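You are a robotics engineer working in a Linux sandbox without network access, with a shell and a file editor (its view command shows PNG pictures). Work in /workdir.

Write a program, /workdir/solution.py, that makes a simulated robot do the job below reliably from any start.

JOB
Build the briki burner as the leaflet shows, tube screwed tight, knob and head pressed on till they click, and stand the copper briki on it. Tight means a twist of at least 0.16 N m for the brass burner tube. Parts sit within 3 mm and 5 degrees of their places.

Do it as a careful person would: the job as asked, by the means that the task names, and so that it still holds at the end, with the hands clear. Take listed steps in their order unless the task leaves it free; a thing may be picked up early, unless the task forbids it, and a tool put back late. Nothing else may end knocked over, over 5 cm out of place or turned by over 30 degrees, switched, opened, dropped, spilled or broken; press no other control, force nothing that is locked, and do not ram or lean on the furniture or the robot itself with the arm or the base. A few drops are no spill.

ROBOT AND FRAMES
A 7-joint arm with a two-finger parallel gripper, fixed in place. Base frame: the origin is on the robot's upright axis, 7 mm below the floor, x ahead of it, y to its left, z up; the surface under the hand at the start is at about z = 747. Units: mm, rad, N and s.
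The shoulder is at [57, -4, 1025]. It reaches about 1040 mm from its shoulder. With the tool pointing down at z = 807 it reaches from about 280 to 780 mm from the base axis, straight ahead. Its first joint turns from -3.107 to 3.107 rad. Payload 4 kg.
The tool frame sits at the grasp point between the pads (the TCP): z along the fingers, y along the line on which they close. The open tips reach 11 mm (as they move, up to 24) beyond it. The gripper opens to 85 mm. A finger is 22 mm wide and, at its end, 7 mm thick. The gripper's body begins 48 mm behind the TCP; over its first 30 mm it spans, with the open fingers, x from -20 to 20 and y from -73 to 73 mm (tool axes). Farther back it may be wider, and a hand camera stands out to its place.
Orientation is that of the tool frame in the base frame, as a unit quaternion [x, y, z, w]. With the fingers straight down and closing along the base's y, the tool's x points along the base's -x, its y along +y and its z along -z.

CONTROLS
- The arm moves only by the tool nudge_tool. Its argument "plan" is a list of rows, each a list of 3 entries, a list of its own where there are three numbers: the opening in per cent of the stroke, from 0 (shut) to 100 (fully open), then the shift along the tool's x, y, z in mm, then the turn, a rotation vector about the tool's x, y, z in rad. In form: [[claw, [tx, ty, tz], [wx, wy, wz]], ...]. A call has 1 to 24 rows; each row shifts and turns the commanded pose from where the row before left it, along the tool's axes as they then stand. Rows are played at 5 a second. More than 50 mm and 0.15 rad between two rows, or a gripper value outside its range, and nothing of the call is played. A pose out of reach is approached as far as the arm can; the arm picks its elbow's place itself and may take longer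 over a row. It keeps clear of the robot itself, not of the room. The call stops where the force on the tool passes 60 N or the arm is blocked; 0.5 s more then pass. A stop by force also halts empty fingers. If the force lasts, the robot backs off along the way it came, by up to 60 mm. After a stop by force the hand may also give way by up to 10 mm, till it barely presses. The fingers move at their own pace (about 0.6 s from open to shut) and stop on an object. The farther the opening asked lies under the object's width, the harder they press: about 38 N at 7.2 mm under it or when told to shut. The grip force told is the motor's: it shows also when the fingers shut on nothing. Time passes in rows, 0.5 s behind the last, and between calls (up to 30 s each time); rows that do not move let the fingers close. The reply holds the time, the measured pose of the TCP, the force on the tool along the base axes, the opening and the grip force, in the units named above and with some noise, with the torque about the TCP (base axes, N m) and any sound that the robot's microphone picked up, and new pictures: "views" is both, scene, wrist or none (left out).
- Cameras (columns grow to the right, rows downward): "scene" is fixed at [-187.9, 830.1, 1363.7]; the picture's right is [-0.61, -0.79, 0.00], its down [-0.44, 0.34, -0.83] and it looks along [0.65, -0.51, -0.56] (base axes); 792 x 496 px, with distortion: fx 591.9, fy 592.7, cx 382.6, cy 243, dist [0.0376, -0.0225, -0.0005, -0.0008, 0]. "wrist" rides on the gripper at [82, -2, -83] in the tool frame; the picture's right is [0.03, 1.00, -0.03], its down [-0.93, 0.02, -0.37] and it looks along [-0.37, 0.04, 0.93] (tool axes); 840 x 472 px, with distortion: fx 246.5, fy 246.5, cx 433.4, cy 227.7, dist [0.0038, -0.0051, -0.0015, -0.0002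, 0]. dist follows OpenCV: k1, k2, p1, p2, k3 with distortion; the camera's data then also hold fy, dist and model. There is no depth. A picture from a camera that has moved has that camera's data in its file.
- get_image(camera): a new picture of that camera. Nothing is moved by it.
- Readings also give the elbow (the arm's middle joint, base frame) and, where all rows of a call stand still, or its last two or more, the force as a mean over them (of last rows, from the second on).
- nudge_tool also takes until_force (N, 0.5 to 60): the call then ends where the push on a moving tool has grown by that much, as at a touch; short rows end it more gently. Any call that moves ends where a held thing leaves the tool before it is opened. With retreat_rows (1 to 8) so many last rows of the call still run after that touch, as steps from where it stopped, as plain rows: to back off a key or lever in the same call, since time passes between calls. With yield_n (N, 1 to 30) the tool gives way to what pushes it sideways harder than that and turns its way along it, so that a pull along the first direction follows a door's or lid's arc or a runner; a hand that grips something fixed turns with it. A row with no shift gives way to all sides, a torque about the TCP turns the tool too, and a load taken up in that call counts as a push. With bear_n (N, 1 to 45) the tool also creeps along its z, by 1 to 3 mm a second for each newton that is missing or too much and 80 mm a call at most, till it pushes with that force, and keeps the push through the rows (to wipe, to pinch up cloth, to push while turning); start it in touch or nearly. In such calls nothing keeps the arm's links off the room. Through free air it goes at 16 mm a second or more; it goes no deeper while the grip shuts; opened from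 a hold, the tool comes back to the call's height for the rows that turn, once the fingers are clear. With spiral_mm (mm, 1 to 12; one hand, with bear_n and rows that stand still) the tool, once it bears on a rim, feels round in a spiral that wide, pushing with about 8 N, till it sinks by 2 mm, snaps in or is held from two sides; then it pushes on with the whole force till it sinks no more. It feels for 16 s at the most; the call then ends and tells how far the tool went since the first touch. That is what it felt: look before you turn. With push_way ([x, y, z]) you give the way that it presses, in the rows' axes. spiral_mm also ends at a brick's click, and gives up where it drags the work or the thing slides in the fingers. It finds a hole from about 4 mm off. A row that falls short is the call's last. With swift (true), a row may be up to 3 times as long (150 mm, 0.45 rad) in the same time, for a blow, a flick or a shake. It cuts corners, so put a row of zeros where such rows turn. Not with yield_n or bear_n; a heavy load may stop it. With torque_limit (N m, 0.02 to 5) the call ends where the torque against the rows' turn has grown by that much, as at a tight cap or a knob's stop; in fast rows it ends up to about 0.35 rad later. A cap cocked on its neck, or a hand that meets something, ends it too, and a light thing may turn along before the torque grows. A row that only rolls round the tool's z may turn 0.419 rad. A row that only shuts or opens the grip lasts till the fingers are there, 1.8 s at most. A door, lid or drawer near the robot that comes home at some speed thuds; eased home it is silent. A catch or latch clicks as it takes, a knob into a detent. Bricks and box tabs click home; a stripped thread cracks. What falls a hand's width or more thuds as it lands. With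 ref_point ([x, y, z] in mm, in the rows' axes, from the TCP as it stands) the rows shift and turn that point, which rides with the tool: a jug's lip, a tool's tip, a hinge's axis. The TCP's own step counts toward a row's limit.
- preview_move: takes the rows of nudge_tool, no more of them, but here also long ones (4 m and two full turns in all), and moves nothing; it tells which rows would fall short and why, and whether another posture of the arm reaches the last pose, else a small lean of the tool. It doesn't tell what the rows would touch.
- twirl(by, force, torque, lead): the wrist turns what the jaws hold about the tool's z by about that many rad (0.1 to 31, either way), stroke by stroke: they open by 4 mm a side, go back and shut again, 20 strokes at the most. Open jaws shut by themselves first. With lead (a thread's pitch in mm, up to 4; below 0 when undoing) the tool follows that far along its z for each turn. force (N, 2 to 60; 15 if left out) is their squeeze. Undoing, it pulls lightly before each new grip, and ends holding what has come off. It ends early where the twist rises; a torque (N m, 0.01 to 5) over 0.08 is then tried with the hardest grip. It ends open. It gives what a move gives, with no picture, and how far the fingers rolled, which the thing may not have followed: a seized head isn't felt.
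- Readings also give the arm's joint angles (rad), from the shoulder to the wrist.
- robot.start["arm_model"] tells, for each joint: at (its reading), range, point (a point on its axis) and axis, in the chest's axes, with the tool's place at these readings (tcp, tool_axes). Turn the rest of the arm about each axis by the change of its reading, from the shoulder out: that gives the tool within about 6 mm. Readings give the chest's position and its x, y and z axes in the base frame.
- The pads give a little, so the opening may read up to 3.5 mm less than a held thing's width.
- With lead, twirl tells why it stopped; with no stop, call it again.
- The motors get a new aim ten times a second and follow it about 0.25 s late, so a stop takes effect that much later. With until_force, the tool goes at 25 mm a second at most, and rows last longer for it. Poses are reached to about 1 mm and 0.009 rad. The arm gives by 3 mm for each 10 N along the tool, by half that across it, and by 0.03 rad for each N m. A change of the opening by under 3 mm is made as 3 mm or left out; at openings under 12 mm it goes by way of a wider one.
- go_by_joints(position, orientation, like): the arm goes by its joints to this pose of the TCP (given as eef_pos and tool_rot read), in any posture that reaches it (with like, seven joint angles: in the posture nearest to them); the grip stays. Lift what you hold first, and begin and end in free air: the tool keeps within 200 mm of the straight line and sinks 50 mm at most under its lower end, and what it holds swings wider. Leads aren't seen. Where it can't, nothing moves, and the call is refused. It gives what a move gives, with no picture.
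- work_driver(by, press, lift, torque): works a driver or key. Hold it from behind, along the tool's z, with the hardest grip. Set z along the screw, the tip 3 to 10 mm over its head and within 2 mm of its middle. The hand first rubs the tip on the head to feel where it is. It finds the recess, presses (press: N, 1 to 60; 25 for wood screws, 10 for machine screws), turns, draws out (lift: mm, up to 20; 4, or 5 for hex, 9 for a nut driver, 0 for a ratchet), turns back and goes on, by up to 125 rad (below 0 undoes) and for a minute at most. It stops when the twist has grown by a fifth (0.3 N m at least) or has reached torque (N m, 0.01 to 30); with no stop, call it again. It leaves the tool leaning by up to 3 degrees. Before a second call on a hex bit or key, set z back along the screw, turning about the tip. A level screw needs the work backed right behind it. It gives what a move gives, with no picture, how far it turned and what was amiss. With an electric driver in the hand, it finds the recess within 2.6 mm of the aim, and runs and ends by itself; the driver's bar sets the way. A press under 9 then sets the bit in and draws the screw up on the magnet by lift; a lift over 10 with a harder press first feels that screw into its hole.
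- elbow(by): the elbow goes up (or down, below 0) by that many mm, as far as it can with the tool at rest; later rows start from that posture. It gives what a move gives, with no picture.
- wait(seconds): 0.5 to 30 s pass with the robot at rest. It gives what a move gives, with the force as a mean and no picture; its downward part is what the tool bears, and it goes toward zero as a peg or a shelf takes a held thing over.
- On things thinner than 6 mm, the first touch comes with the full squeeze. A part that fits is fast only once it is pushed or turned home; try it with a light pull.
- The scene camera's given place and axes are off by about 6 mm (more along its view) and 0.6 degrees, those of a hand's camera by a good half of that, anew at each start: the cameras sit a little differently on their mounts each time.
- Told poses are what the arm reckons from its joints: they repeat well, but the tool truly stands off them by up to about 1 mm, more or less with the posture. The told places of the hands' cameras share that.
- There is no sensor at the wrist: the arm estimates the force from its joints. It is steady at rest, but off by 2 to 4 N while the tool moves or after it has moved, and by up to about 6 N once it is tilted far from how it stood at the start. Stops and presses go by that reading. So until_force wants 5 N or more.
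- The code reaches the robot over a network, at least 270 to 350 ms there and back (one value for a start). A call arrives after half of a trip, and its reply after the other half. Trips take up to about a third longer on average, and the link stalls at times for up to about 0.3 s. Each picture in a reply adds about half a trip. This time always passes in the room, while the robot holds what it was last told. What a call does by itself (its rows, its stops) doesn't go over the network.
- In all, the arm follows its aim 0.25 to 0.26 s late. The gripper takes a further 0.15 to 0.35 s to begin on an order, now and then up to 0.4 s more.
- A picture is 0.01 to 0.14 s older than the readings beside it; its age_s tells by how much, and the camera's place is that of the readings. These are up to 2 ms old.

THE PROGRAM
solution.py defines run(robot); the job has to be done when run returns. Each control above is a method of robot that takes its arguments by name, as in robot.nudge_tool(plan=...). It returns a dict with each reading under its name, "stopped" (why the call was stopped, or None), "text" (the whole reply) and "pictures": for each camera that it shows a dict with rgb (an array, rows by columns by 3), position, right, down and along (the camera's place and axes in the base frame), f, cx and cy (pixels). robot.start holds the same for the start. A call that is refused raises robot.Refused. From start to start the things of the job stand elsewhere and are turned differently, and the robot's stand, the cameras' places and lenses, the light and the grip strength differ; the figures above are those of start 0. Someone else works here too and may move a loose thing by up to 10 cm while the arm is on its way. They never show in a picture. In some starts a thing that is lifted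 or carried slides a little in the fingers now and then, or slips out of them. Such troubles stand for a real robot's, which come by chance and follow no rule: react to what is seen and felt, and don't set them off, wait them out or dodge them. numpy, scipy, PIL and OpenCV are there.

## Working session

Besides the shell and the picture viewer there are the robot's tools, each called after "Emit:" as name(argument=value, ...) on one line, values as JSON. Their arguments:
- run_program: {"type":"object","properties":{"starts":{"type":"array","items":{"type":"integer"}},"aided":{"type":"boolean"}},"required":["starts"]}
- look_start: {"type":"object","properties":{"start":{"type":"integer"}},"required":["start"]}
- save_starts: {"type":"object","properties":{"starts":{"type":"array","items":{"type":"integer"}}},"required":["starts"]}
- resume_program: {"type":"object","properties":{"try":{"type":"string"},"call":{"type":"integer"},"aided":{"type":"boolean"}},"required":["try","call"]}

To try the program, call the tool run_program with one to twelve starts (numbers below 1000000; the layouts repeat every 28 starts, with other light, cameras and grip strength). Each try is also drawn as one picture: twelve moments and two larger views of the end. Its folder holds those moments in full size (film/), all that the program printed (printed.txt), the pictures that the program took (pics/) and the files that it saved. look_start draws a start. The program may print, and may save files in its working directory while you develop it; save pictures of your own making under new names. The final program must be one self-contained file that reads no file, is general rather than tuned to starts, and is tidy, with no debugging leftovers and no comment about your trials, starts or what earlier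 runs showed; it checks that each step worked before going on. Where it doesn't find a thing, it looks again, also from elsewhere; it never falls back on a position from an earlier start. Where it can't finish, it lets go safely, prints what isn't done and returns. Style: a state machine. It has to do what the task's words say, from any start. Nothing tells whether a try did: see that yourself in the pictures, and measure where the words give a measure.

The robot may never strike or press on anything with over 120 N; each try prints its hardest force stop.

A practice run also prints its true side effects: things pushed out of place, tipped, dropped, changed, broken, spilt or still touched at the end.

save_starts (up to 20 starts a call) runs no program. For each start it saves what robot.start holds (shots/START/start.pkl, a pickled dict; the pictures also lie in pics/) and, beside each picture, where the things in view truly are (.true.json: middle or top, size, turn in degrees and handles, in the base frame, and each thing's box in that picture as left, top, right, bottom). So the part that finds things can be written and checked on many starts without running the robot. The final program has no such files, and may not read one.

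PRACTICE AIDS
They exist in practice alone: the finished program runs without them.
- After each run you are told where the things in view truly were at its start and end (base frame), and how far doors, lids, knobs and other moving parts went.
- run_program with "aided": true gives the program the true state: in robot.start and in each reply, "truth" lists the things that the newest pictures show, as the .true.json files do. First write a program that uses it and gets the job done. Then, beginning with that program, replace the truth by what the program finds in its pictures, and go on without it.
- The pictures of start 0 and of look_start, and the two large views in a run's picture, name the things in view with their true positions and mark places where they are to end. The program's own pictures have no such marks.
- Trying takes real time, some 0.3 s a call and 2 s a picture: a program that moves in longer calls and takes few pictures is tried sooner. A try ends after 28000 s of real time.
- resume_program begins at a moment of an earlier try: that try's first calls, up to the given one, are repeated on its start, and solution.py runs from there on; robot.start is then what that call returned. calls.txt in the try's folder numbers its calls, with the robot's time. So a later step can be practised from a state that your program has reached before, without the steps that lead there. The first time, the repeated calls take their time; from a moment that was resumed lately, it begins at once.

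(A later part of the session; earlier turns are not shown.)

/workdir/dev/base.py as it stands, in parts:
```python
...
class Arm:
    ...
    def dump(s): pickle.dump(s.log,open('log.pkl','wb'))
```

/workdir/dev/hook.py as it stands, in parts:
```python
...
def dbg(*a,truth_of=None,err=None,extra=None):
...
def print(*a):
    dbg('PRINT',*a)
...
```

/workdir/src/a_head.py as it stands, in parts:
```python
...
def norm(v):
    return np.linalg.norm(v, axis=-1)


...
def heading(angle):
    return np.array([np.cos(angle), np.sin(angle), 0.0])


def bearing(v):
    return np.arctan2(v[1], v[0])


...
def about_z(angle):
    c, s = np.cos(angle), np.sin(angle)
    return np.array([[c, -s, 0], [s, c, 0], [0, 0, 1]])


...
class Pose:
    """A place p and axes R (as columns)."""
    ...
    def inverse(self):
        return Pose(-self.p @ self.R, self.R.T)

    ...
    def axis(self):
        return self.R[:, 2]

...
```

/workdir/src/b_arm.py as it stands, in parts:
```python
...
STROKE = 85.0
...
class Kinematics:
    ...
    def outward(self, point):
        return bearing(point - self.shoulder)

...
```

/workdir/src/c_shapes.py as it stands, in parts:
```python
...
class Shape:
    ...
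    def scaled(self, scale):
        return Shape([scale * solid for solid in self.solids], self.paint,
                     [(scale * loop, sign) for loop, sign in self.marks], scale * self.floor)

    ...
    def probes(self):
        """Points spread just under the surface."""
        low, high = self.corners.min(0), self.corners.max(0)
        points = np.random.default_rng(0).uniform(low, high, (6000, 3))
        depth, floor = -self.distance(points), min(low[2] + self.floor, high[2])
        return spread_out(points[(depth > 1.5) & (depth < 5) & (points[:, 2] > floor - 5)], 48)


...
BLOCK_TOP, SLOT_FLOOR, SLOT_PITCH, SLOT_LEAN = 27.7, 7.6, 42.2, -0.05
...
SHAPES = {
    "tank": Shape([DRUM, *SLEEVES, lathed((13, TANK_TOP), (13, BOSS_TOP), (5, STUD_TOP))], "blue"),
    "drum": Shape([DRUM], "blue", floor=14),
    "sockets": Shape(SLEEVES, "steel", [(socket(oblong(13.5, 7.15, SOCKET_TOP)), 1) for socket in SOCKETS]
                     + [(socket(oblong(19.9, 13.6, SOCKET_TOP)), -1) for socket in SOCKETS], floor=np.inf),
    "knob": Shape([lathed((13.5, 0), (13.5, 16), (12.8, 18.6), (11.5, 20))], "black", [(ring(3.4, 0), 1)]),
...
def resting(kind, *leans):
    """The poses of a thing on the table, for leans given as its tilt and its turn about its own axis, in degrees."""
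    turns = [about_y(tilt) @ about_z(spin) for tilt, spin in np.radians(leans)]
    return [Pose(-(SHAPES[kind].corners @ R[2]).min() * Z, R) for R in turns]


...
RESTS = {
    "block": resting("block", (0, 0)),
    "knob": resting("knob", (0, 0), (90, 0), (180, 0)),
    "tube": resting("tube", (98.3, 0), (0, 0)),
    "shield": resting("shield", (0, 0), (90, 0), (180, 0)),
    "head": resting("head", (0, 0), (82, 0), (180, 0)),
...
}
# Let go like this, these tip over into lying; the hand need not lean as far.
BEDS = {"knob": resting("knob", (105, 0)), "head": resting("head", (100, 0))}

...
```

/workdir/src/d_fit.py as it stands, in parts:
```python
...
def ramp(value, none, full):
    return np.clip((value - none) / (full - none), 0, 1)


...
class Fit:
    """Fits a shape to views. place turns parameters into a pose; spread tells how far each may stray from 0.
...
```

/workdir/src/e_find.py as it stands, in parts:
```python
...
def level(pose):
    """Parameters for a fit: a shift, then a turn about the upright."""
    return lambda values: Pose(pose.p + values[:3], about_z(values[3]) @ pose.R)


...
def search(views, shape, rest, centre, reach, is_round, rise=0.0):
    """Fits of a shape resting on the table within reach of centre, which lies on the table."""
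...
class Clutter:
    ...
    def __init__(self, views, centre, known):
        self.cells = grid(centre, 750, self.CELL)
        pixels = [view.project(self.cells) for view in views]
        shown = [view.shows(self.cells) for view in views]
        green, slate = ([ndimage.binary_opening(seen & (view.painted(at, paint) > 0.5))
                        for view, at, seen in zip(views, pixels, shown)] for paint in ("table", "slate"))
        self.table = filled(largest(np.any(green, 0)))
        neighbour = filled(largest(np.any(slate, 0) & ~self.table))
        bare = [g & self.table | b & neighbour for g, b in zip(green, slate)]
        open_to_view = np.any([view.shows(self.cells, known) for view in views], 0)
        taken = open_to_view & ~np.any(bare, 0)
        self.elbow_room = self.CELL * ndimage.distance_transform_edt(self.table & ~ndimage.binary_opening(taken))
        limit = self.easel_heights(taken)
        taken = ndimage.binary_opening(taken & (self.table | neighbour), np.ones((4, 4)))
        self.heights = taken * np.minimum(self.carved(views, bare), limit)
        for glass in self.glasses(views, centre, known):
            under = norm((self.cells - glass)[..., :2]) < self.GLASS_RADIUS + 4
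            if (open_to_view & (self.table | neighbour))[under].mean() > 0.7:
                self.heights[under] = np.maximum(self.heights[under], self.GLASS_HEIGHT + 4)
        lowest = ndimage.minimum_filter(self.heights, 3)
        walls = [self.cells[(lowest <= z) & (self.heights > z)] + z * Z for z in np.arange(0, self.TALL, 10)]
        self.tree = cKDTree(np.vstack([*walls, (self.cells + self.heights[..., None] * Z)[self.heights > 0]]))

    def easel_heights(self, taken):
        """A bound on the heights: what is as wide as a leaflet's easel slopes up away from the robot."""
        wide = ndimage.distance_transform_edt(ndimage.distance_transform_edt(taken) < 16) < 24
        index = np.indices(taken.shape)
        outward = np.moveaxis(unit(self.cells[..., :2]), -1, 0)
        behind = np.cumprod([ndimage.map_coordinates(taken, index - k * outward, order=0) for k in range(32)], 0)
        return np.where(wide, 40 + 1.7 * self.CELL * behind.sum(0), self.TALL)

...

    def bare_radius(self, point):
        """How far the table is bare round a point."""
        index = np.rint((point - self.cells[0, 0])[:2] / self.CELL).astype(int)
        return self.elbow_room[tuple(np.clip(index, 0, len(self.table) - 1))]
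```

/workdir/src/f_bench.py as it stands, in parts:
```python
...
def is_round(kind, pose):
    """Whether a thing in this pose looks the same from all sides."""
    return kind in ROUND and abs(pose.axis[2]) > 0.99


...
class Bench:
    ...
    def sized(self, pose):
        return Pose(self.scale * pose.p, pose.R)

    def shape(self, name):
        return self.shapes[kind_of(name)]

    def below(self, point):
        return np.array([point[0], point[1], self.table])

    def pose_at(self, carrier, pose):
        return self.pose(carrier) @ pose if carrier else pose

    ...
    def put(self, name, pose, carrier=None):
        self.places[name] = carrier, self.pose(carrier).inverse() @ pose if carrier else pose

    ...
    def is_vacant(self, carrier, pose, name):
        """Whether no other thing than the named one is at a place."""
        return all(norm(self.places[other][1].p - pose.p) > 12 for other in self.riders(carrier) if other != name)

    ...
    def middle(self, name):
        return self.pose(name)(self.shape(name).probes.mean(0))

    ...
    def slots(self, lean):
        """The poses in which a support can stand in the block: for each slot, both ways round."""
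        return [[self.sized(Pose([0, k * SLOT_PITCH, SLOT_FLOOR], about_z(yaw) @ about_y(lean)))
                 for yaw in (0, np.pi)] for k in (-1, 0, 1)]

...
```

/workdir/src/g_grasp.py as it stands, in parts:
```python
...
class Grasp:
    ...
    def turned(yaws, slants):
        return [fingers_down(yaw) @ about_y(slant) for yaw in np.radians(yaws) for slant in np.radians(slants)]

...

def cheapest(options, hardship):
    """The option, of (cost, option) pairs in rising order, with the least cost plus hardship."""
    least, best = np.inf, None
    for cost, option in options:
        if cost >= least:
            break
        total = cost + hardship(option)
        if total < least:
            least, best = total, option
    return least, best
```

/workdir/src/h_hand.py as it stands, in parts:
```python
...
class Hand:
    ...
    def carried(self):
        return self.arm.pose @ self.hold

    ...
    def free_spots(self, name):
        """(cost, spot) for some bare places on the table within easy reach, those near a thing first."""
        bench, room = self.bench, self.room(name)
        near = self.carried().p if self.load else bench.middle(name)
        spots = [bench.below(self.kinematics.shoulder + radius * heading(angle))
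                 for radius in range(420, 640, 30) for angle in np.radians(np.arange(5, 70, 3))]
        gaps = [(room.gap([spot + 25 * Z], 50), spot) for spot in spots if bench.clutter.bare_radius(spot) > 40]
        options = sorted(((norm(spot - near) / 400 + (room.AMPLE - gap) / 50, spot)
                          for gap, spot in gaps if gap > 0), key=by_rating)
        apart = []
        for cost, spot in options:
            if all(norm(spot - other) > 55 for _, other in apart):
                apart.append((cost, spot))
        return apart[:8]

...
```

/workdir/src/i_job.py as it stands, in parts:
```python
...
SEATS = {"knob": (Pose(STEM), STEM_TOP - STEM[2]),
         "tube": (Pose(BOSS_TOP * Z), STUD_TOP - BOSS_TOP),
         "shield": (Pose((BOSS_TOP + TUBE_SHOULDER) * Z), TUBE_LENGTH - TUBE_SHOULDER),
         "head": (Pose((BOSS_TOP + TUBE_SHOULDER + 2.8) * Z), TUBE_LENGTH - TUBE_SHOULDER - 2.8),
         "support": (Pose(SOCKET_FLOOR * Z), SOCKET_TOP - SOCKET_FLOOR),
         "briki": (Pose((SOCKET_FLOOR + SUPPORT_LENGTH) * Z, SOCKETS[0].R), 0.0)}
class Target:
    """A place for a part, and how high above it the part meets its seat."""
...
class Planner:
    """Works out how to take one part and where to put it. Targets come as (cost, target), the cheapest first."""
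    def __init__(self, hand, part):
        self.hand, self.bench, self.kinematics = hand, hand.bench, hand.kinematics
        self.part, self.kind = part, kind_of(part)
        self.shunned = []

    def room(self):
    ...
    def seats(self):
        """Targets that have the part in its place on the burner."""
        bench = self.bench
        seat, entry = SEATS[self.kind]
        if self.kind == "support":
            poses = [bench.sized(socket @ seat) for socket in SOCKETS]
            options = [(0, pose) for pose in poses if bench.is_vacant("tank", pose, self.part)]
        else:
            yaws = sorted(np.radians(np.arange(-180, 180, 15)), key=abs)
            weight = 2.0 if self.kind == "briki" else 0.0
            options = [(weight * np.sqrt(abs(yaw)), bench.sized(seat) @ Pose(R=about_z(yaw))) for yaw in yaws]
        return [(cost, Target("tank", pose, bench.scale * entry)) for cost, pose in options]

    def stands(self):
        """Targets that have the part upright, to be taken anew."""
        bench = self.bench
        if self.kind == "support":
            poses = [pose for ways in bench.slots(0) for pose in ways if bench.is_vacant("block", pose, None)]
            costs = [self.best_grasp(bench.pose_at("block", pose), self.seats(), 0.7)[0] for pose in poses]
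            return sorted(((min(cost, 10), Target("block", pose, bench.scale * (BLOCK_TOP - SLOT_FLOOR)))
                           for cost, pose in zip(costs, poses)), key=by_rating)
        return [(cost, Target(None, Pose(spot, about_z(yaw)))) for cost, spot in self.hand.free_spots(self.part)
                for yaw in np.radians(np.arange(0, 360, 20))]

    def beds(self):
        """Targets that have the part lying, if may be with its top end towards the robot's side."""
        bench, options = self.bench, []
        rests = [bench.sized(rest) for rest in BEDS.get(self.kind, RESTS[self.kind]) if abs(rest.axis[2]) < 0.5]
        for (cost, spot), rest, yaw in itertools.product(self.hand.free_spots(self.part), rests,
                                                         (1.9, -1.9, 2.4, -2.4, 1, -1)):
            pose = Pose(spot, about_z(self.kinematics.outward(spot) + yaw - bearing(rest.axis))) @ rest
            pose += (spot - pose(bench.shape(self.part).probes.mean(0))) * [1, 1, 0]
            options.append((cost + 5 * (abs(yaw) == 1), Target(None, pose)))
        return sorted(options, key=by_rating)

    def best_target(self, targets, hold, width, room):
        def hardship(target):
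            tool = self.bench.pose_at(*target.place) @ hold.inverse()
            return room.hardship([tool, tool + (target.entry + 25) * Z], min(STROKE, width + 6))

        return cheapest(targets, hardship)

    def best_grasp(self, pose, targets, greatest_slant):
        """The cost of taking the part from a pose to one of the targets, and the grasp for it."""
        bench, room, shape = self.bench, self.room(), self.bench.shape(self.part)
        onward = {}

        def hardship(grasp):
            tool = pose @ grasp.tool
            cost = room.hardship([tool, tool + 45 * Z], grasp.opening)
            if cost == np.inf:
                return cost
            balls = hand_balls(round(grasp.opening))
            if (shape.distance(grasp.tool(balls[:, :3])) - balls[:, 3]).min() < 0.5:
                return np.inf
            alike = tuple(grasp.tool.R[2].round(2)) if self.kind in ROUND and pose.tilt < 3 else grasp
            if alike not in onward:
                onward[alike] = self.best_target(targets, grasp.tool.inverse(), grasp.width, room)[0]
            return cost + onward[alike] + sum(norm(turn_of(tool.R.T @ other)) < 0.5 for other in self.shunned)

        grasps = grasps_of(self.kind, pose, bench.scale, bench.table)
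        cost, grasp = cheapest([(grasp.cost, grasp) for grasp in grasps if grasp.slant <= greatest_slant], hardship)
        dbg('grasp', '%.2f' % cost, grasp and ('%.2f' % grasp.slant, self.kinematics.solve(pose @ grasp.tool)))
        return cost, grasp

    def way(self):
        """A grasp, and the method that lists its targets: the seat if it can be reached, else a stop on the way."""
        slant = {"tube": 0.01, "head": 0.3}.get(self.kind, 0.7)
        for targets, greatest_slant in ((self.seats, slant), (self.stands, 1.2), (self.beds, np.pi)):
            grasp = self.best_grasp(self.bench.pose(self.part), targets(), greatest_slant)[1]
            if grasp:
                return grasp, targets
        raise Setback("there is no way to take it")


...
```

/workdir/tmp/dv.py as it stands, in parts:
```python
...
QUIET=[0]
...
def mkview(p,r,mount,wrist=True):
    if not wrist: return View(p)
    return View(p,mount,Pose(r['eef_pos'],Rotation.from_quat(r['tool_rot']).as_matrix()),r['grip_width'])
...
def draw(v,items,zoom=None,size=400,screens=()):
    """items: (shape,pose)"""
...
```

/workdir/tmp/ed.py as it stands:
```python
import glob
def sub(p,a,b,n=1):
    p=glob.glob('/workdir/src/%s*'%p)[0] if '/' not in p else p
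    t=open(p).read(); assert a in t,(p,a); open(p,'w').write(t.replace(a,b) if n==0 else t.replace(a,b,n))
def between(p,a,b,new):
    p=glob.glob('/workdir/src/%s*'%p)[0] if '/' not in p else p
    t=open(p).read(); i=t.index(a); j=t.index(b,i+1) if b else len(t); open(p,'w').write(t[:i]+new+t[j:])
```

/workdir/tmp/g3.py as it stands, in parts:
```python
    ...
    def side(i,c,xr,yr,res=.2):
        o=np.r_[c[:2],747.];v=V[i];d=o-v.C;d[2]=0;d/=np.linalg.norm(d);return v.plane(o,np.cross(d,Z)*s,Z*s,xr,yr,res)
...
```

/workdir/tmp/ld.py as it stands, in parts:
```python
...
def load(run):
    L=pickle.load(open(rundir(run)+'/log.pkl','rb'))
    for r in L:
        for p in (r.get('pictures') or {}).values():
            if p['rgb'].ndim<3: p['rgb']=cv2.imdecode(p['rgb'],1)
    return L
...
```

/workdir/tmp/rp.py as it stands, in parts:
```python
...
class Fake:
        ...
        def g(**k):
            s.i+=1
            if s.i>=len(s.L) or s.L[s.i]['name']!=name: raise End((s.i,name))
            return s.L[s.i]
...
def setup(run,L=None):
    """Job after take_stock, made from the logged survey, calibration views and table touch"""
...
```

View /workdir/tmp/a.jpg

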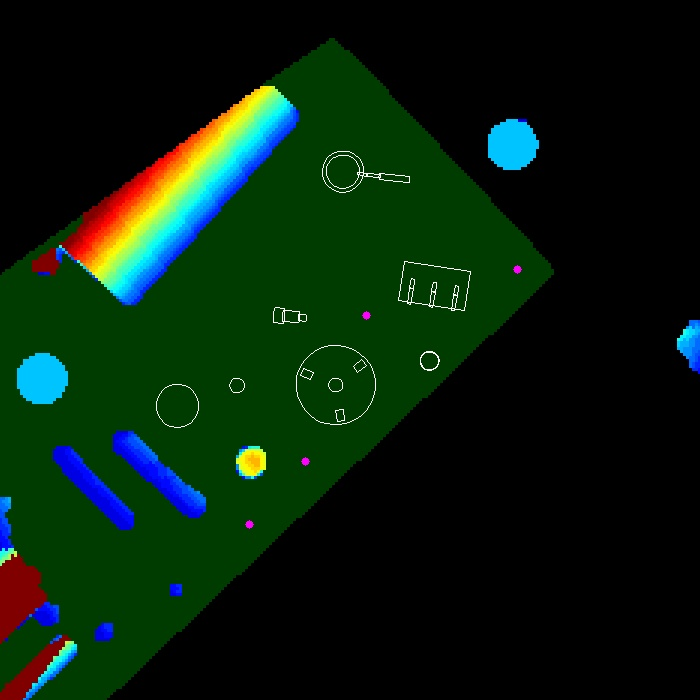

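```bash
cd /workdir/tmp; python3 - <<'E'
from ed import *
between('i_','''        if self.kind == "support":
            poses = [pose for ways in bench.slots(0)''','''        return [(cost, Target(None, Pose(spot, about_z(yaw))))''','''        if self.kind == "support":
            return [(0, Target("block", pose, bench.scale * (BLOCK_TOP - SLOT_FLOOR)))
                    for ways in bench.slots(0) for pose in ways if bench.is_vacant("block", pose, None)]
''')
between('i_','''    def best_target(''','''    def best_grasp(''','''    def stages(self):
        """Where the part can be taken, the best first: a method that lists targets, and how slanted a grasp may be."""
        return [(self.seats, {"tube": 0.01, "head": 0.3}.get(self.kind, 0.7)), (self.stands, 1.2), (self.beds, np.pi)]

    def awkwardness(self, target):
        """A cost for a stop on the way from which the part is hard to take on to the next stage."""
        pose = self.bench.pose_at(*target.place)
        key = (*pose.p.round(), 0 if is_round(self.kind, pose) else pose.R.round(2).tobytes())
        if target.carrier != "tank" and key not in self.stops:
            targets, greatest_slant = self.stages()[int(pose.tilt > 1)]
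            usual = 1 + pose.tilt
            self.stops[key] = np.clip(self.best_grasp(pose, targets(), greatest_slant, usual)[0] - usual, 0, 10)
        return self.stops.get(key, 0.0)

    def best_target(self, targets, hold, width, room):
        def hardship(target):
            tool = self.bench.pose_at(*target.place) @ hold.inverse()
            cost = room.hardship([tool, tool + (target.entry + 25) * Z], min(STROKE, width + 6))
            return cost if cost == np.inf else cost + self.awkwardness(target)

        return cheapest(targets, hardship)

''')
sub('i_','def best_grasp(self, pose, targets, greatest_slant):','def best_grasp(self, pose, targets, greatest_slant, enough=0.0):')
between('i_','''        cost, grasp = cheapest([(grasp.cost''','''            grasp = self.best_grasp(self.bench''','''        return cheapest([(grasp.cost, grasp) for grasp in grasps if grasp.slant <= greatest_slant], hardship, enough)

    def way(self):
        """A grasp, and the method that lists its targets: the seat if it can be reached, else a stop on the way."""
        self.stops = {}
        for targets, greatest_slant in self.stages():
''')
sub('i_','''            grasp = self.best_grasp(self.bench.pose(self.part), targets(), greatest_slant)[1]
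            if grasp:''','''            cost, grasp = self.best_grasp(self.bench.pose(self.part), targets(), greatest_slant)
            dbg('grasp', targets.__name__, '%.2f' % cost, grasp and '%.2f' % grasp.slant)
            if cost < np.inf:''')
sub('i_','''        self.shunned = []
''','''        self.shunned, self.stops = [], {}
''')
between('i_','''        """Targets that have the part lying''','''    def stages(''','''        """Targets that have the part lying, to be taken anew from another side."""
        bench, options = self.bench, []
        rests = [bench.sized(rest) for rest in BEDS.get(self.kind, RESTS[self.kind]) if abs(rest.axis[2]) < 0.5]
        yaws = np.outer((1.9, 2.4, 1.5, 2.9, 1.0), (1, -1)).ravel()
        for (cost, spot), rest, yaw in itertools.product(self.hand.free_spots(self.part), rests, yaws):
            pose = Pose(spot, about_z(self.kinematics.outward(spot) + yaw - bearing(rest.axis))) @ rest
            pose += (spot - pose(bench.shape(self.part).probes.mean(0))) * [1, 1, 0]
            options.append((cost, Target(None, pose)))
        return options

''')
sub('c_','''# Let go like this, these tip over into lying; the hand need not lean as far.
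BEDS = {"knob": resting("knob", (105, 0)), "head": resting("head", (100, 0))}''','''# The poses in which some things are laid down; the knob and the head tip onto their sides from there.
BEDS = {"knob": resting("knob", (105, 0)), "head": resting("head", (100, 0)), "support": RESTS["support"][:3]}''')
between('g_','def cheapest(','        total = cost','''def cheapest(options, hardship, enough=0.0):
    """Of (cost, option) pairs in rising order, the one with the least cost plus hardship, or with little enough."""
    least, best = np.inf, None
    for cost, option in options:
        if least <= max(cost, enough):
            break
''')
sub('e_','''        limit = self.easel_heights(taken)
''','''        self.to_edge = self.CELL * ndimage.distance_transform_edt(self.table)
        limit = self.easel_heights(taken)
''')
between('e_','    def bare_radius(',None,'''    def cell(self, point):
        index = np.rint((point - self.cells[0, 0])[:2] / self.CELL).astype(int)
        return tuple(np.clip(index, 0, len(self.table) - 1))


''')
between('h_','''        """(cost, spot) for some bare''','''        apart = []''','''        """(cost, spot) for some bare places within easy reach; near a thing and far from the table's edge is best."""
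        bench, clutter, room = self.bench, self.bench.clutter, self.room(name)
        near = bench.below(self.carried().p if self.load else bench.pose(name).p)
        options = []
        for radius, angle in itertools.product(range(420, 730, 30), np.radians(np.arange(5, 70, 3))):
            spot = bench.below(self.kinematics.shoulder + radius * heading(angle))
            gap, cell = room.gap([spot + 25 * Z], 50), clutter.cell(spot)
            if gap > 0 and clutter.elbow_room[cell] > 40:
                cost = norm(spot - near) / 400 + (room.AMPLE - gap) / 50 + ramp(clutter.to_edge[cell], 160, 40)
                options.append((cost, spot))
''')
sub('h_','''        for cost, spot in options:
            if all(''','''        for cost, spot in sorted(options, key=by_rating):
            if all(''')
sub('h_','return apart[:8]','return apart[:10]')
E
cat > p3.py <<'E'
from rp import *
import sys
QUIET[0]=1
for run in sys.argv[1:]:
    job,L,P,V=setup(run);b=job.bench;n='tube';old=b.places[n];b.places['knob']=('tank',b.sized(SEATS['knob'][0]))
    for dy in (0,2.1,4.2):
        b.put(n,old[1].turned(about_z(dy),old[1]([0,0,25])));pl=Planner(job.hand,n);s=''
        try:
          for i in range(5):
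            t=time.time();g,tg=pl.way();s+=' | %s %.2f %.0fs'%(tg.__name__,g.slant,time.time()-t)
            if tg.__name__=='seats': break
            c,T=pl.best_target(tg(),g.tool.inverse(),g.width,pl.room());b.places[n]=T.place;p=b.middle(n);s+=' c%.1f r%.0f e%.0f'%(c,norm(p[:2]),b.clutter.to_edge[b.clutter.cell(p)])
        except Setback as e: s+=' NO WAY'
        print(run[-3:],dy,s,flush=True)
E
(OMP_NUM_THREADS=1 python3 p3.py 034_start8{5,6,7,8,9} 034_start90 > p3a.txt 2>&1 & OMP_NUM_THREADS=1 python3 p3.py 034_start9{1,2,3,4,5,6} > p3b.txt 2>&1; wait); cat p3a.txt p3b.txt
```

```text
t85 0  | stands 1.18 1s c0.5 r766 e279 | seats 0.00 0s
t85 2.1  | beds 1.83 4s c0.3 r741 e234 | stands 1.05 1s c0.5 r766 e279 | seats 0.00 0s
t85 4.2  | stands 0.92 1s c0.1 r770 e272 | seats 0.00 0s
t86 0  | stands 1.18 1s c0.6 r532 e120 | seats 0.00 0s
t86 2.1  | beds 1.83 3s c0.5 r532 e120 | stands 1.18 0s c0.4 r532 e120 | seats 0.00 0s
t86 4.2  | beds 1.83 5s c0.4 r532 e120 | stands 1.18 0s c0.4 r532 e120 | seats 0.00 0s
t87 0  | stands 1.18 1s c0.2 r580 e187 | seats 0.00 0s
t87 2.1  | stands 1.18 0s c0.2 r578 e183 | seats 0.00 0s
t87 4.2  | beds 1.70 4s c0.2 r576 e177 | stands 1.18 1s c0.2 r573 e173 | seats 0.00 0s
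t88 0  | stands 1.05 1s c0.1 r593 e159 | seats 0.00 0s
t88 2.1  | stands 1.18 1s c0.2 r593 e159 | seats 0.00 0s
t88 4.2  | beds 1.70 4s c0.3 r593 e159 | stands 1.18 0s c0.1 r593 e159 | seats 0.00 0s
t89 0  | beds 1.57 2s c0.6 r660 e160 | stands 1.18 0s c0.1 r659 e160 | seats 0.00 0s
t89 2.1  | stands 1.18 0s c0.5 r659 e160 | seats 0.00 0s
t89 4.2  | beds 1.83 9s c0.6 r500 e135 | stands 1.18 1s c0.6 r499 e141 | seats 0.00 0s
t90 0  | stands 1.18 1s c0.7 r760 e343 | seats 0.00 0s
t90 2.1  | beds 1.44 2s c0.4 r764 e347 | stands 1.18 0s c0.2 r760 e343 | seats 0.00 0s
t90 4.2  | beds 2.09 4s c0.6 r705 e287 | stands 1.18 0s c0.3 r734 e315 | seats 0.00 0s
t91 0  | beds 1.70 2s c0.0 r649 e280 | stands 0.92 0s c0.1 r679 e309 | seats 0.00 0s
t91 2.1  | stands 1.18 0s c0.1 r651 e276 | seats 0.00 0s
t91 4.2  | stands 0.92 0s c0.1 r680 e305 | seats 0.00 0s
t92 0  | beds 1.70 1s c0.2 r511 e145 | stands 0.92 0s c0.2 r511 e145 | seats 0.00 0s
t92 2.1  | stands 1.18 0s c0.2 r514 e148 | seats 0.00 0s
t92 4.2  | stands 1.18 0s c0.2 r541 e173 | seats 0.00 0s
t93 0  | stands 1.05 1s c0.1 r683 e301 | seats 0.00 0s
t93 2.1  | stands 0.92 1s c0.4 r683 e301 | seats 0.00 0s
t93 4.2  | beds 1.96 1s c0.1 r652 e283 | stands 1.18 0s c0.1 r652 e283 | seats 0.00 0s
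t94 0  | stands 1.18 1s c0.4 r573 e166 | seats 0.00 0s
t94 2.1  | beds 2.09 3s c0.3 r573 e166 | stands 0.92 0s c0.1 r573 e166 | seats 0.00 0s
t94 4.2  | stands 1.18 0s c0.4 r573 e166 | seats 0.00 0s
t95 0  | stands 0.92 1s c1.0 r589 e187 | seats 0.00 0s
t95 2.1  | beds 1.44 7s c0.8 r718 e241 | stands 0.92 1s c0.7 r561 e149 | seats 0.00 0s
t95 4.2  | beds 2.09 5s c1.0 r589 e187 | stands 1.18 0s c0.0 r588 e187 | seats 0.00 0s
t96 0  | stands 1.05 1s c0.7 r508 e88 | seats 0.00 0s
t96 2.1  | beds 1.70 2s c0.7 r508 e88 | stands 1.18 0s c0.7 r508 e85 | seats 0.00 0s
t96 4.2  | stands 1.18 0s c0.7 r508 e85 | seats 0.00 0s
```

```bash
cd /workdir; f=runs/034_start90/out.txt; grep -B22 -A14 "tube: it did not go" $f | grep -v "swing\|stopped in row" | tr -s ' ' | cut -c1-170; echo ......; grep -B22 -A48 "support 3: it did not go" $f | grep -v "swing\|stopped in row" | tr -s ' ' | cut -c1-170
```

```text
STATE pick tube
 #76 go<move<pick t206 [444.1, 336.5, 812.1] F [1.5, -1.7, -2.1] w 38.4 q3 -0.02
 #77 go<feel<pick {'until_force': 10} t210 [444.1, 336.1, 777.2] F [0.1, -0.1, -1.2] w 38.4 q3 -0.02
 #78 grip<pick t211 [444.0, 336.1, 777.2] F [0.2, -0.1, -1.3] w 21.1 q3 -0.02
 #79 go<move<rise t213 [443.9, 335.9, 821.3] F [0.9, -1.3, -3.5] w 21.1 q3 -0.02
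STATE carry tube
 TRUE tube [-0.39 -1.11 3.61] tilt 0 vs 0 w 21.1
tank [0.26 0.3 0. 0. ] q 1.00 n 84 shown 0.73 ERR [ 0.5 -0.3 0. ] -0.4 tilt 0
STATE lower tube
 #81 go<feel<lower {'until_force': 9} t218 [608.9, 333.5, 869.7] F [2.5, -1.0, -3.5] w 21.1 q3 0.00
 TRUE tube [-0.05 -0.48 4.31] tilt 0 vs 0 w 21.1
tank [ 0. -0.02 0. -0. ] q 1.00 n 100 shown 0.74 ERR [ 0.5 -0.3 0. ] -0.4 tilt 0
 #82 go<feel<lower {'until_force': 7.0} t220 [609.1, 333.8, 863.4] F [1.0, -1.3, -3.5] w 21.1 q3 0.00
 #83 go<feel<lower {'until_force': 7.0} t223 [609.1, 333.7, 849.2] F [-0.2, -1.3, -2.6] w 21.1 q3 0.00
height 10.9 entry 11.7
 TRUE tube [-0.33 -0.35 3.81] tilt 0 vs 0 w 21.1
 #84 bear<lower {'bear_n': 12, 'spiral_mm': 3} t240 [606.0, 332.9, 848.9] F [0.9, -1.4, 6.8] w 21.1 q3 -0.01
 | the tool went since the first touch: [-2.9, -0.9, -0.3]
height 10.6
 TRUE tube [-0.35 -1.09 3.51] tilt 0 vs 1 w 21.1
PRINT tube: it did not go into its seat
STATE recover tube
 #85 grip<recover t241 [606.0, 332.9, 848.9] F [1.0, -1.4, 6.7] w 21.1 q3 -0.01
 #86 go<move<rise t243 [604.8, 332.8, 892.9] F [0.7, -1.8, -3.7] w 21.1 q3 -0.01
 #87 go<move<rise t244 [605.6, 332.8, 899.3] F [1.1, -0.6, -2.6] w 21.1 q3 -0.01
 #88 go<move<travel t246 [565.3, 306.4, 1006.2] F [2.9, -0.3, -3.6] w 21.1 q3 -0.04
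 TRUE tube [-0.3 -0.71 2.69] tilt 17 vs 17 w 21.1
spot drum (array([599.13, 329.18, 730.56]), np.float64(0.4878002820429146))
tank [1.1 0.19 0. 0.02] q 1.00 n 54 shown 0.69 ERR [ 0.2 -0.6 0. ] -0.1 tilt 0
tank [1.1 0.19 0. 0.01] q 1.00 n 54 shown 0.69 ERR [ 0.2 -0.6 0. ] -0.1 tilt 0
STATE carry tube
 #89 go<move<travel t249 [598.9, 328.8, 904.3] F [1.6, -0.2, -3.2] w 21.1 q3 -0.02
 TRUE tube [ 0.33 -1.03 3.91] tilt 0 vs 0 w 21.1
tank [ 0.02 -0.13 0. -0. ] q 1.00 n 85 shown 0.73 ERR [ 0.2 -0.8 0. ] -0.1 tilt 0
STATE lower tube
......
 #170 go<move<rise t573 [617.8, 128.4, 864.7] F [-0.1, -0.9, -3.4] w 6.1 q3 0.01
STATE carry support 3
 TRUE support 3 [ 3.28 -1.5 34.93] tilt 3 vs 0 w 6.1
tank [ 0.4 -0.05 0. 0. ] q 1.00 n 16 shown 0.15 ERR [ 1.6 -0.6 0. ] 0.1 tilt 0
drum [ 0.32 -0.28 0. 0. ] q 0.88 n 129 in 0.68
STATE lower support 3
 #172 go<feel<lower {'until_force': 9} t585 [547.9, 300.0, 916.1] F [1.6, -1.4, -1.2] w 6.1 q3 0.01
 TRUE support 3 [ 2.53 -1.27 34.34] tilt 4 vs 0 w 6.1
tank [ 0.31 -0.38 0. 0. ] q 0.75 n 9 shown 0.07 ERR [ 1.5 -0.9 0. ] 0.1 tilt 0
drum [ 0.68 -0.38 0. 0. ] q 0.89 n 108 in 0.53
 #173 go<feel<lower {'until_force': 7.0} t587 [547.7, 299.9, 916.0] F [1.3, -1.9, -2.1] w 6.1 q3 0.01
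 #174 go<feel<lower {'until_force': 7.0} t588 [547.0, 300.5, 916.0] F [0.7, -1.6, -0.9] w 6.1 q3 0.01
height 58.0 entry 24.6
 TRUE support 3 [ 0.7 -0.56 34.26] tilt 6 vs 0 w 6.1
 #175 bear<lower {'bear_n': 12, 'spiral_mm': 3} t606 [549.7, 297.7, 914.3] F [1.9, -0.2, 2.3] w 6.1 q3 0.00
 | the tool went since the first touch: [2.3, -2.1, -1.7]
height 56.3
 TRUE support 3 [-0.7 -2.89 33.74] tilt 7 vs 1 w 6.1
PRINT support 3: it did not go into its seat
STATE recover support 3
 #176 grip<recover t607 [549.7, 297.6, 914.3] F [2.2, -0.1, 2.1] w 6.1 q3 0.00
 #177 go<move<rise t608 [548.5, 297.2, 958.9] F [0.6, 0.2, -3.2] w 6.1 q3 0.00
 #178 go<move<rise t610 [549.8, 297.4, 964.3] F [-0.2, 0.1, -2.4] w 6.1 q3 0.00
 #179 go<move<travel t611 [553.8, 300.1, 1006.7] F [2.1, -0.9, -3.8] w 6.1 q3 -0.02
 TRUE support 3 [-0.19 -2.55 33.3 ] tilt 10 vs 17 w 6.1
spot drum (array([596.92, 327.24, 730.56]), np.float64(0.3413308847441796))
tank [0. 0. 0. 0.] q 0.00 n 0 shown 0.00 ERR [ 0.9 -0.8 0. ] -0.0 tilt 0
drum [ 0.04 -0. 0. 0. ] q 0.93 n 95 in 0.79
tank [0. 0. 0. 0.] q 0.00 n 0 shown 0.00 ERR [ 0.9 -0.8 0. ] -0.5 tilt 0
drum [-0.01 0.01 0. 0. ] q 0.95 n 93 in 0.78
STATE carry support 3
 #180 go<move<travel t613 [547.0, 299.8, 971.8] F [2.4, -0.6, -1.8] w 6.1 q3 0.00
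 TRUE support 3 [-0.16 -2.51 33.93] tilt 8 vs 0 w 6.1
tank [ 0.59 -0.04 0. 0. ] q 1.00 n 17 shown 0.16 ERR [ 1.5 -0.8 0. ] 0.0 tilt 0
drum [ 0.75 -0.11 0. 0. ] q 0.88 n 128 in 0.74
STATE lower support 3
 #181 go<feel<lower {'until_force': 9} t617 [547.3, 299.3, 913.8] F [1.3, -0.1, -1.6] w 6.1 q3 -0.01
 TRUE support 3 [-1.97 -2.69 34.01] tilt 10 vs 0 w 6.1
tank [ 0.51 -0.09 0. 0. ] q 1.00 n 13 shown 0.09 ERR [ 1.4 -0.9 0. ] 0.0 tilt 0
drum [ 0.85 -0.28 0. 0. ] q 0.90 n 105 in 0.52
 #182 go<feel<lower {'until_force': 7.0} t619 [547.4, 299.6, 913.6] F [0.7, 0.0, -1.8] w 6.1 q3 -0.00
 #183 go<feel<lower {'until_force': 7.0} t621 [547.5, 299.7, 913.4] F [1.2, -0.1, -1.8] w 6.1 q3 -0.01
height 55.4 entry 24.6
 TRUE support 3 [-3.57 -2.02 33.59] tilt 12 vs 0 w 6.1
 #184 bear<lower {'bear_n': 12, 'spiral_mm': 6} t627 [543.1, 296.9, 882.5] F [1.2, 0.2, -1.4] w 6.1 q3 -0.01
 | the tool went since the first touch: [-4.4, -3.3, -30.9]
height 24.5
 TRUE support 3 [-7.91 -0.75 33.64] tilt 16 vs 0 w 6.1
STATE release support 3
 #185 grip<release t628 [543.1, 296.9, 882.4] F [1.5, 0.3, -2.4] w 12.0 q3 -0.01
 #186 go<move<rise t630 [543.0, 296.9, 932.1] F [1.0, -0.5, -3.1] w 12.0 q3 -0.01
STATE check support 3
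seated support 3 [-0.26 -0.06 6.46 0. ] q 0.18 in 0.11 shown 1.00 1 ERR [-37.1 -61.2 6.7] 120.0 tilt 2
 #187 go<move<travel t632 [505.9, 274.0, 986.7] F [0.8, -0.7, -2.0] w 12.0 q3 -0.04
seated support 3 [0.64 0.37 7.59 0. ] q 0.22 in 0.46 shown 1.00 2 ERR [-36.2 -60.8 7.8] 120.0 tilt 2
seated support 3 [0.85 0.43 7.35 0. ] q 0.18 in 0.35 shown 1.00 3 ERR [-36. -60.7 7.5] 120.0 tilt 2
seated support 3 [0.53 0.35 9.8 0. ] q 0.15 in 0.25 shown 1.00 4 ERR [-36.4 -60.8 10. ] 120.0 tilt 2
seated support 3 [0.9 0.58 7. 0. ] q 0.19 in 0.33 shown 1.00 5 ERR [-36. -60.6 7.2] 120.0 tilt 2
PRINT support 3: it is not in its place
STATE recover support 3
```

```bash
cd /workdir/tmp; cat > t25a.py <<'E'
from rp import *
import sys,re,glob
QUIET[0]=1
D=[]
for d in sorted(glob.glob('/workdir/runs/0[23][460]_*')):
    run=d.split('/')[-1]
    if run[:3] not in('026','030','034'): continue
    txt=open(d+'/out.txt').read();L=pickle.load(open(d+'/log.pkl','rb'))
    c=[l for l in txt.split('\n') if l.startswith('calib')][-1];a=[np.array(x.split(),float) for x in re.findall(r'\[([^\]]*)\]',c)];mount=np.r_[a[1],a[2]/1000];s=float(c.split()[-1])
    blocks=[b for b in txt.split('STATE ') if b.startswith('carry') and ('\ntank' in b or '\nsight' in b)]
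    R=[r for r in L if r['tag']=='look<sight<carry']
    if len(R)!=len(blocks): print(run,'mismatch',len(R),len(blocks));continue
    for b,r in zip(blocks,R):
        m=re.search(r'TRUE (\w+)[ \d]* \[([^\]]*)\] tilt (\d+) vs (\d+)',b)
        if not m: continue
        k=m[1];off=np.array(m[2].split(),float);tool=Pose(r['eef_pos'],Rotation.from_quat(r['tool_rot']).as_matrix())
        t=min([t for t in r['truth'] if t['name'].endswith(k)],key=lambda t:norm(t['centre']-tool.p))
        if norm(off)>50: continue
        cc=SHAPES[k].corners*s;cc=(cc.max(0)+cc.min(0))/2;Rz=about_z(np.radians(t['yaw']))
        D.append(dict(run=run,k=k,off=tool.R@off,s=s,mount=mount,r={a:r[a] for a in('eef_pos','tool_rot','grip_width')},pic=r['pictures']['wrist'],p=t['centre']-tool.R@off-Rz@cc,R=Rz,tilt=(int(m[3]),int(m[4]))))
pickle.dump(D,open('carry.pkl','wb'));print(len(D))
for d in D:
    if abs(d['off'][2])>2.2 or norm(d['off'][:2])>2.5 or abs(d['tilt'][0]-d['tilt'][1])>3: print(d['run'],d['k'],d['off'].round(1),d['tilt'],d['r']['grip_width'])
E
python3 t25a.py; cat > t25.py <<'E'
from rp import *
D=pickle.load(open('carry.pkl','rb'));out={}
for d in D:
    d['pic']['rgb']=cv2.imdecode(d['pic']['rgb'],1);v=mkview(d['pic'],d['r'],d['mount']);sh=SHAPES[d['k']].scaled(d['s']);P=Pose(d['p'],d['R'])
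    fits=[Fit([v],sh,level(P+-dz*Z),(.3,.3,5,0),4) for dz in (range(0,41,5) if d['k'] in('support','tube') else (0,5,10))]
    f=max(fits,key=lambda f:f.quality*f.inside);dz=f.pose.p[2]-P.p[2];e=dz-d['off'][2]
    out.setdefault(d['k'],[]).append((e,f.quality*f.inside,f.count))
    if abs(d['off'][2])>2.2 or abs(e)>3: print(d['run'],d['k'],'true %.1f got %.1f'%(d['off'][2],dz),'q %.2f in %.2f n %d; at0 %.2f'%(f.quality,f.inside,f.count,fits[0].quality*fits[0].inside))
for k,a in out.items(): a=np.array(a);print(k,len(a),'err',np.percentile(a[:,0],(5,25,50,75,95)),'q',np.percentile(a[:,1],(5,50)),'n',np.percentile(a[:,2],(5,50)))
E
OMP_NUM_THREADS=1 python3 t25.py > t25.txt; grep -c true t25.txt; grep -v support t25.txt | tail -40; grep "^support" t25.txt
```

```text
307
026_start64 support [-0.6 -1.1 -3.6] (0, 0) 5.7
026_start66 support [ 0.9 -0.  -8.2] (0, 0) 5.8
026_start68 support [ 2.5 -3.9 -0.8] (6, 0) 6.0
026_start72 support [-0.2 -0.7 -2.2] (0, 0) 6.0
026_start72 support [-0.4  0.4 -2.2] (0, 0) 6.0
026_start72 briki [-3.7 -2.6  0.2] (1, 0) 56.0
030_start69 support [-1.2 -3.   1.7] (3, 0) 6.1
030_start69 support [-2.3  2.6  1.1] (3, 0) 6.1
030_start81 support [ 0.4 -0.8 -3.4] (1, 0) 6.0
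030_start83 support [ -1.4  -2.1 -22.6] (4, 0) 5.6
034_start87 support [-1.1  0.2 -3.1] (1, 0) 6.0
034_start87 support [ 0.8 -3.  -0.6] (2, 0) 6.0
034_start88 support [-0.5  0.8  2.6] (0, 0) 5.7
034_start90 tube [-0.9  0.8 -3.6] (0, 0) 21.1
034_start90 tube [-0.2  1.1 -3.9] (0, 0) 21.1
034_start90 support [  2.3   2.9 -34.9] (3, 0) 6.1
034_start90 support [ -1.3   1.9 -33.9] (8, 0) 6.1
034_start90 support [-3.8 -0.9  1.1] (3, 0) 6.1
034_start92 head [ 0.8 -0.8  1.3] (6, 0) 32.0
034_start95 support [-0.3  0.7  2.2] (0, 0) 5.9
034_start95 briki [-2.4  0.4 -2.3] (2, 0) 56.8
41
026_start72 briki true 0.2 got -5.1 q 0.34 in 0.98 n 441; at0 0.32
026_start73 knob true 1.0 got -2.6 q 0.51 in 0.84 n 37; at0 0.39
026_start73 briki true 0.2 got -3.1 q 0.50 in 0.96 n 422; at0 0.48
034_start90 tube true -3.6 got -2.2 q 0.91 in 0.93 n 45; at0 0.84
034_start90 tube true -3.9 got -3.5 q 0.87 in 0.92 n 46; at0 0.80
034_start93 knob true -1.3 got 1.8 q 0.80 in 0.94 n 35; at0 0.75
034_start93 shield true -1.8 got 1.4 q 0.92 in 0.48 n 203; at0 0.43
034_start95 briki true -2.3 got -3.0 q 0.62 in 0.98 n 279; at0 0.60
knob 36 err [-1.14  0.15  0.7   1.41  1.92] q [0.45 0.66] n [24.5 34. ]
tube 36 err [-0.91 -0.49 -0.08  0.72  1.34] q [0.5  0.69] n [36. 47.]
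shield 35 err [-0.3   0.3   0.6   0.99  1.8 ] q [0.39 0.58] n [158.6 198. ]
head 34 err [-0.79 -0.4  -0.05  0.32  0.81] q [0.63 0.76] n [50.  67.5]
briki 34 err [-2.61 -1.94 -1.2  -0.77  0.05] q [0.34 0.5 ] n [170.95 342.5 ]
support 132 err [-6.28 -1.53 -0.67  0.64  3.13] q [0.66 0.9 ] n [25. 42.]
```

```bash
cd /workdir/tmp; grep " support" t25.txt | cut -c1-90; cat > t26.py <<'E'
from rp import *
D=pickle.load(open('carry.pkl','rb'));ims=[];n=0
for d in D:
    if d['k']!='support': continue
    big=abs(d['off'][2])>8
    d['pic']['rgb']=cv2.imdecode(d['pic']['rgb'],1);v=mkview(d['pic'],d['r'],d['mount']);sh=SHAPES[d['k']].scaled(d['s']);P=Pose(d['p'],d['R'])
    if big or (d['run'][:3]=='034' and n%4==0): ims.append(draw(v,[(sh,P+d['off'][2]*Z)],zoom=2.5,size=250))
    n+=1
ims=ims[:12];ims+=[ims[0]*0]*(12-len(ims))
cv2.imwrite('a.jpg',np.vstack([np.hstack(ims[:6]),np.hstack(ims[6:])]))
E
python3 t26.py
```

```text
026_start64 support true -3.6 got -3.2 q 0.91 in 0.97 n 23; at0 0.88
026_start66 support true -8.2 got -7.1 q 0.92 in 0.94 n 24; at0 0.86
026_start68 support true 0.7 got -3.4 q 0.83 in 0.96 n 47; at0 0.79
026_start69 support true 0.9 got -3.2 q 0.97 in 0.98 n 60; at0 0.95
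026_start69 support true 1.7 got -1.5 q 0.97 in 0.98 n 62; at0 0.95
026_start70 support true 0.2 got 4.5 q 0.75 in 0.97 n 32; at0 0.73
026_start72 support true -2.2 got -1.1 q 0.85 in 0.98 n 48; at0 0.84
026_start72 support true -2.2 got 0.4 q 0.59 in 0.97 n 61; at0 0.58
030_start69 support true 0.1 got -3.8 q 0.90 in 0.98 n 61; at0 0.88
030_start69 support true 1.7 got 6.3 q 0.85 in 0.98 n 39; at0 0.83
030_start69 support true 1.5 got -2.0 q 0.88 in 0.95 n 80; at0 0.83
030_start79 support true 1.3 got -5.0 q 0.95 in 0.98 n 39; at0 0.90
030_start79 support true 0.5 got -12.4 q 0.97 in 0.97 n 39; at0 0.83
030_start79 support true 0.9 got -2.8 q 0.84 in 0.97 n 37; at0 0.81
030_start79 support true 0.0 got -10.6 q 0.90 in 0.98 n 40; at0 0.84
030_start79 support true 1.4 got -2.4 q 0.85 in 0.97 n 34; at0 0.83
030_start79 support true 1.3 got -11.5 q 0.97 in 0.97 n 39; at0 0.78
030_start79 support true 0.5 got -4.6 q 0.80 in 0.93 n 46; at0 0.73
030_start79 support true 1.2 got -5.0 q 0.80 in 0.93 n 46; at0 0.75
030_start81 support true -3.4 got -3.4 q 1.00 in 0.98 n 37; at0 0.98
030_start82 support true 0.4 got -24.2 q 0.75 in 0.85 n 40; at0 0.61
030_start83 support true -22.6 got -19.8 q 0.86 in 0.96 n 29; at0 0.53
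034_start87 support true 0.4 got -44.0 q 0.38 in 0.96 n 56; at0 0.33
034_start87 support true -3.1 got -0.4 q 0.89 in 0.96 n 37; at0 0.85
034_start88 support true 2.6 got 1.3 q 0.87 in 0.96 n 55; at0 0.84
034_start90 support true 0.4 got 3.6 q 0.95 in 0.97 n 38; at0 0.92
034_start90 support true -34.9 got -31.7 q 0.74 in 0.98 n 53; at0 0.26
034_start90 support true -33.9 got -21.9 q 0.60 in 0.91 n 42; at0 0.10
034_start90 support true 1.1 got 5.5 q 0.84 in 0.97 n 37; at0 0.82
034_start93 support true -0.9 got 2.2 q 1.00 in 0.97 n 44; at0 0.97
034_start93 support true -0.4 got 2.7 q 0.36 in 0.97 n 39; at0 0.35
034_start95 support true 2.2 got 0.2 q 0.73 in 0.98 n 71; at0 0.72
034_start96 support true 0.9 got -14.1 q 0.73 in 0.92 n 44; at0 0.65
```

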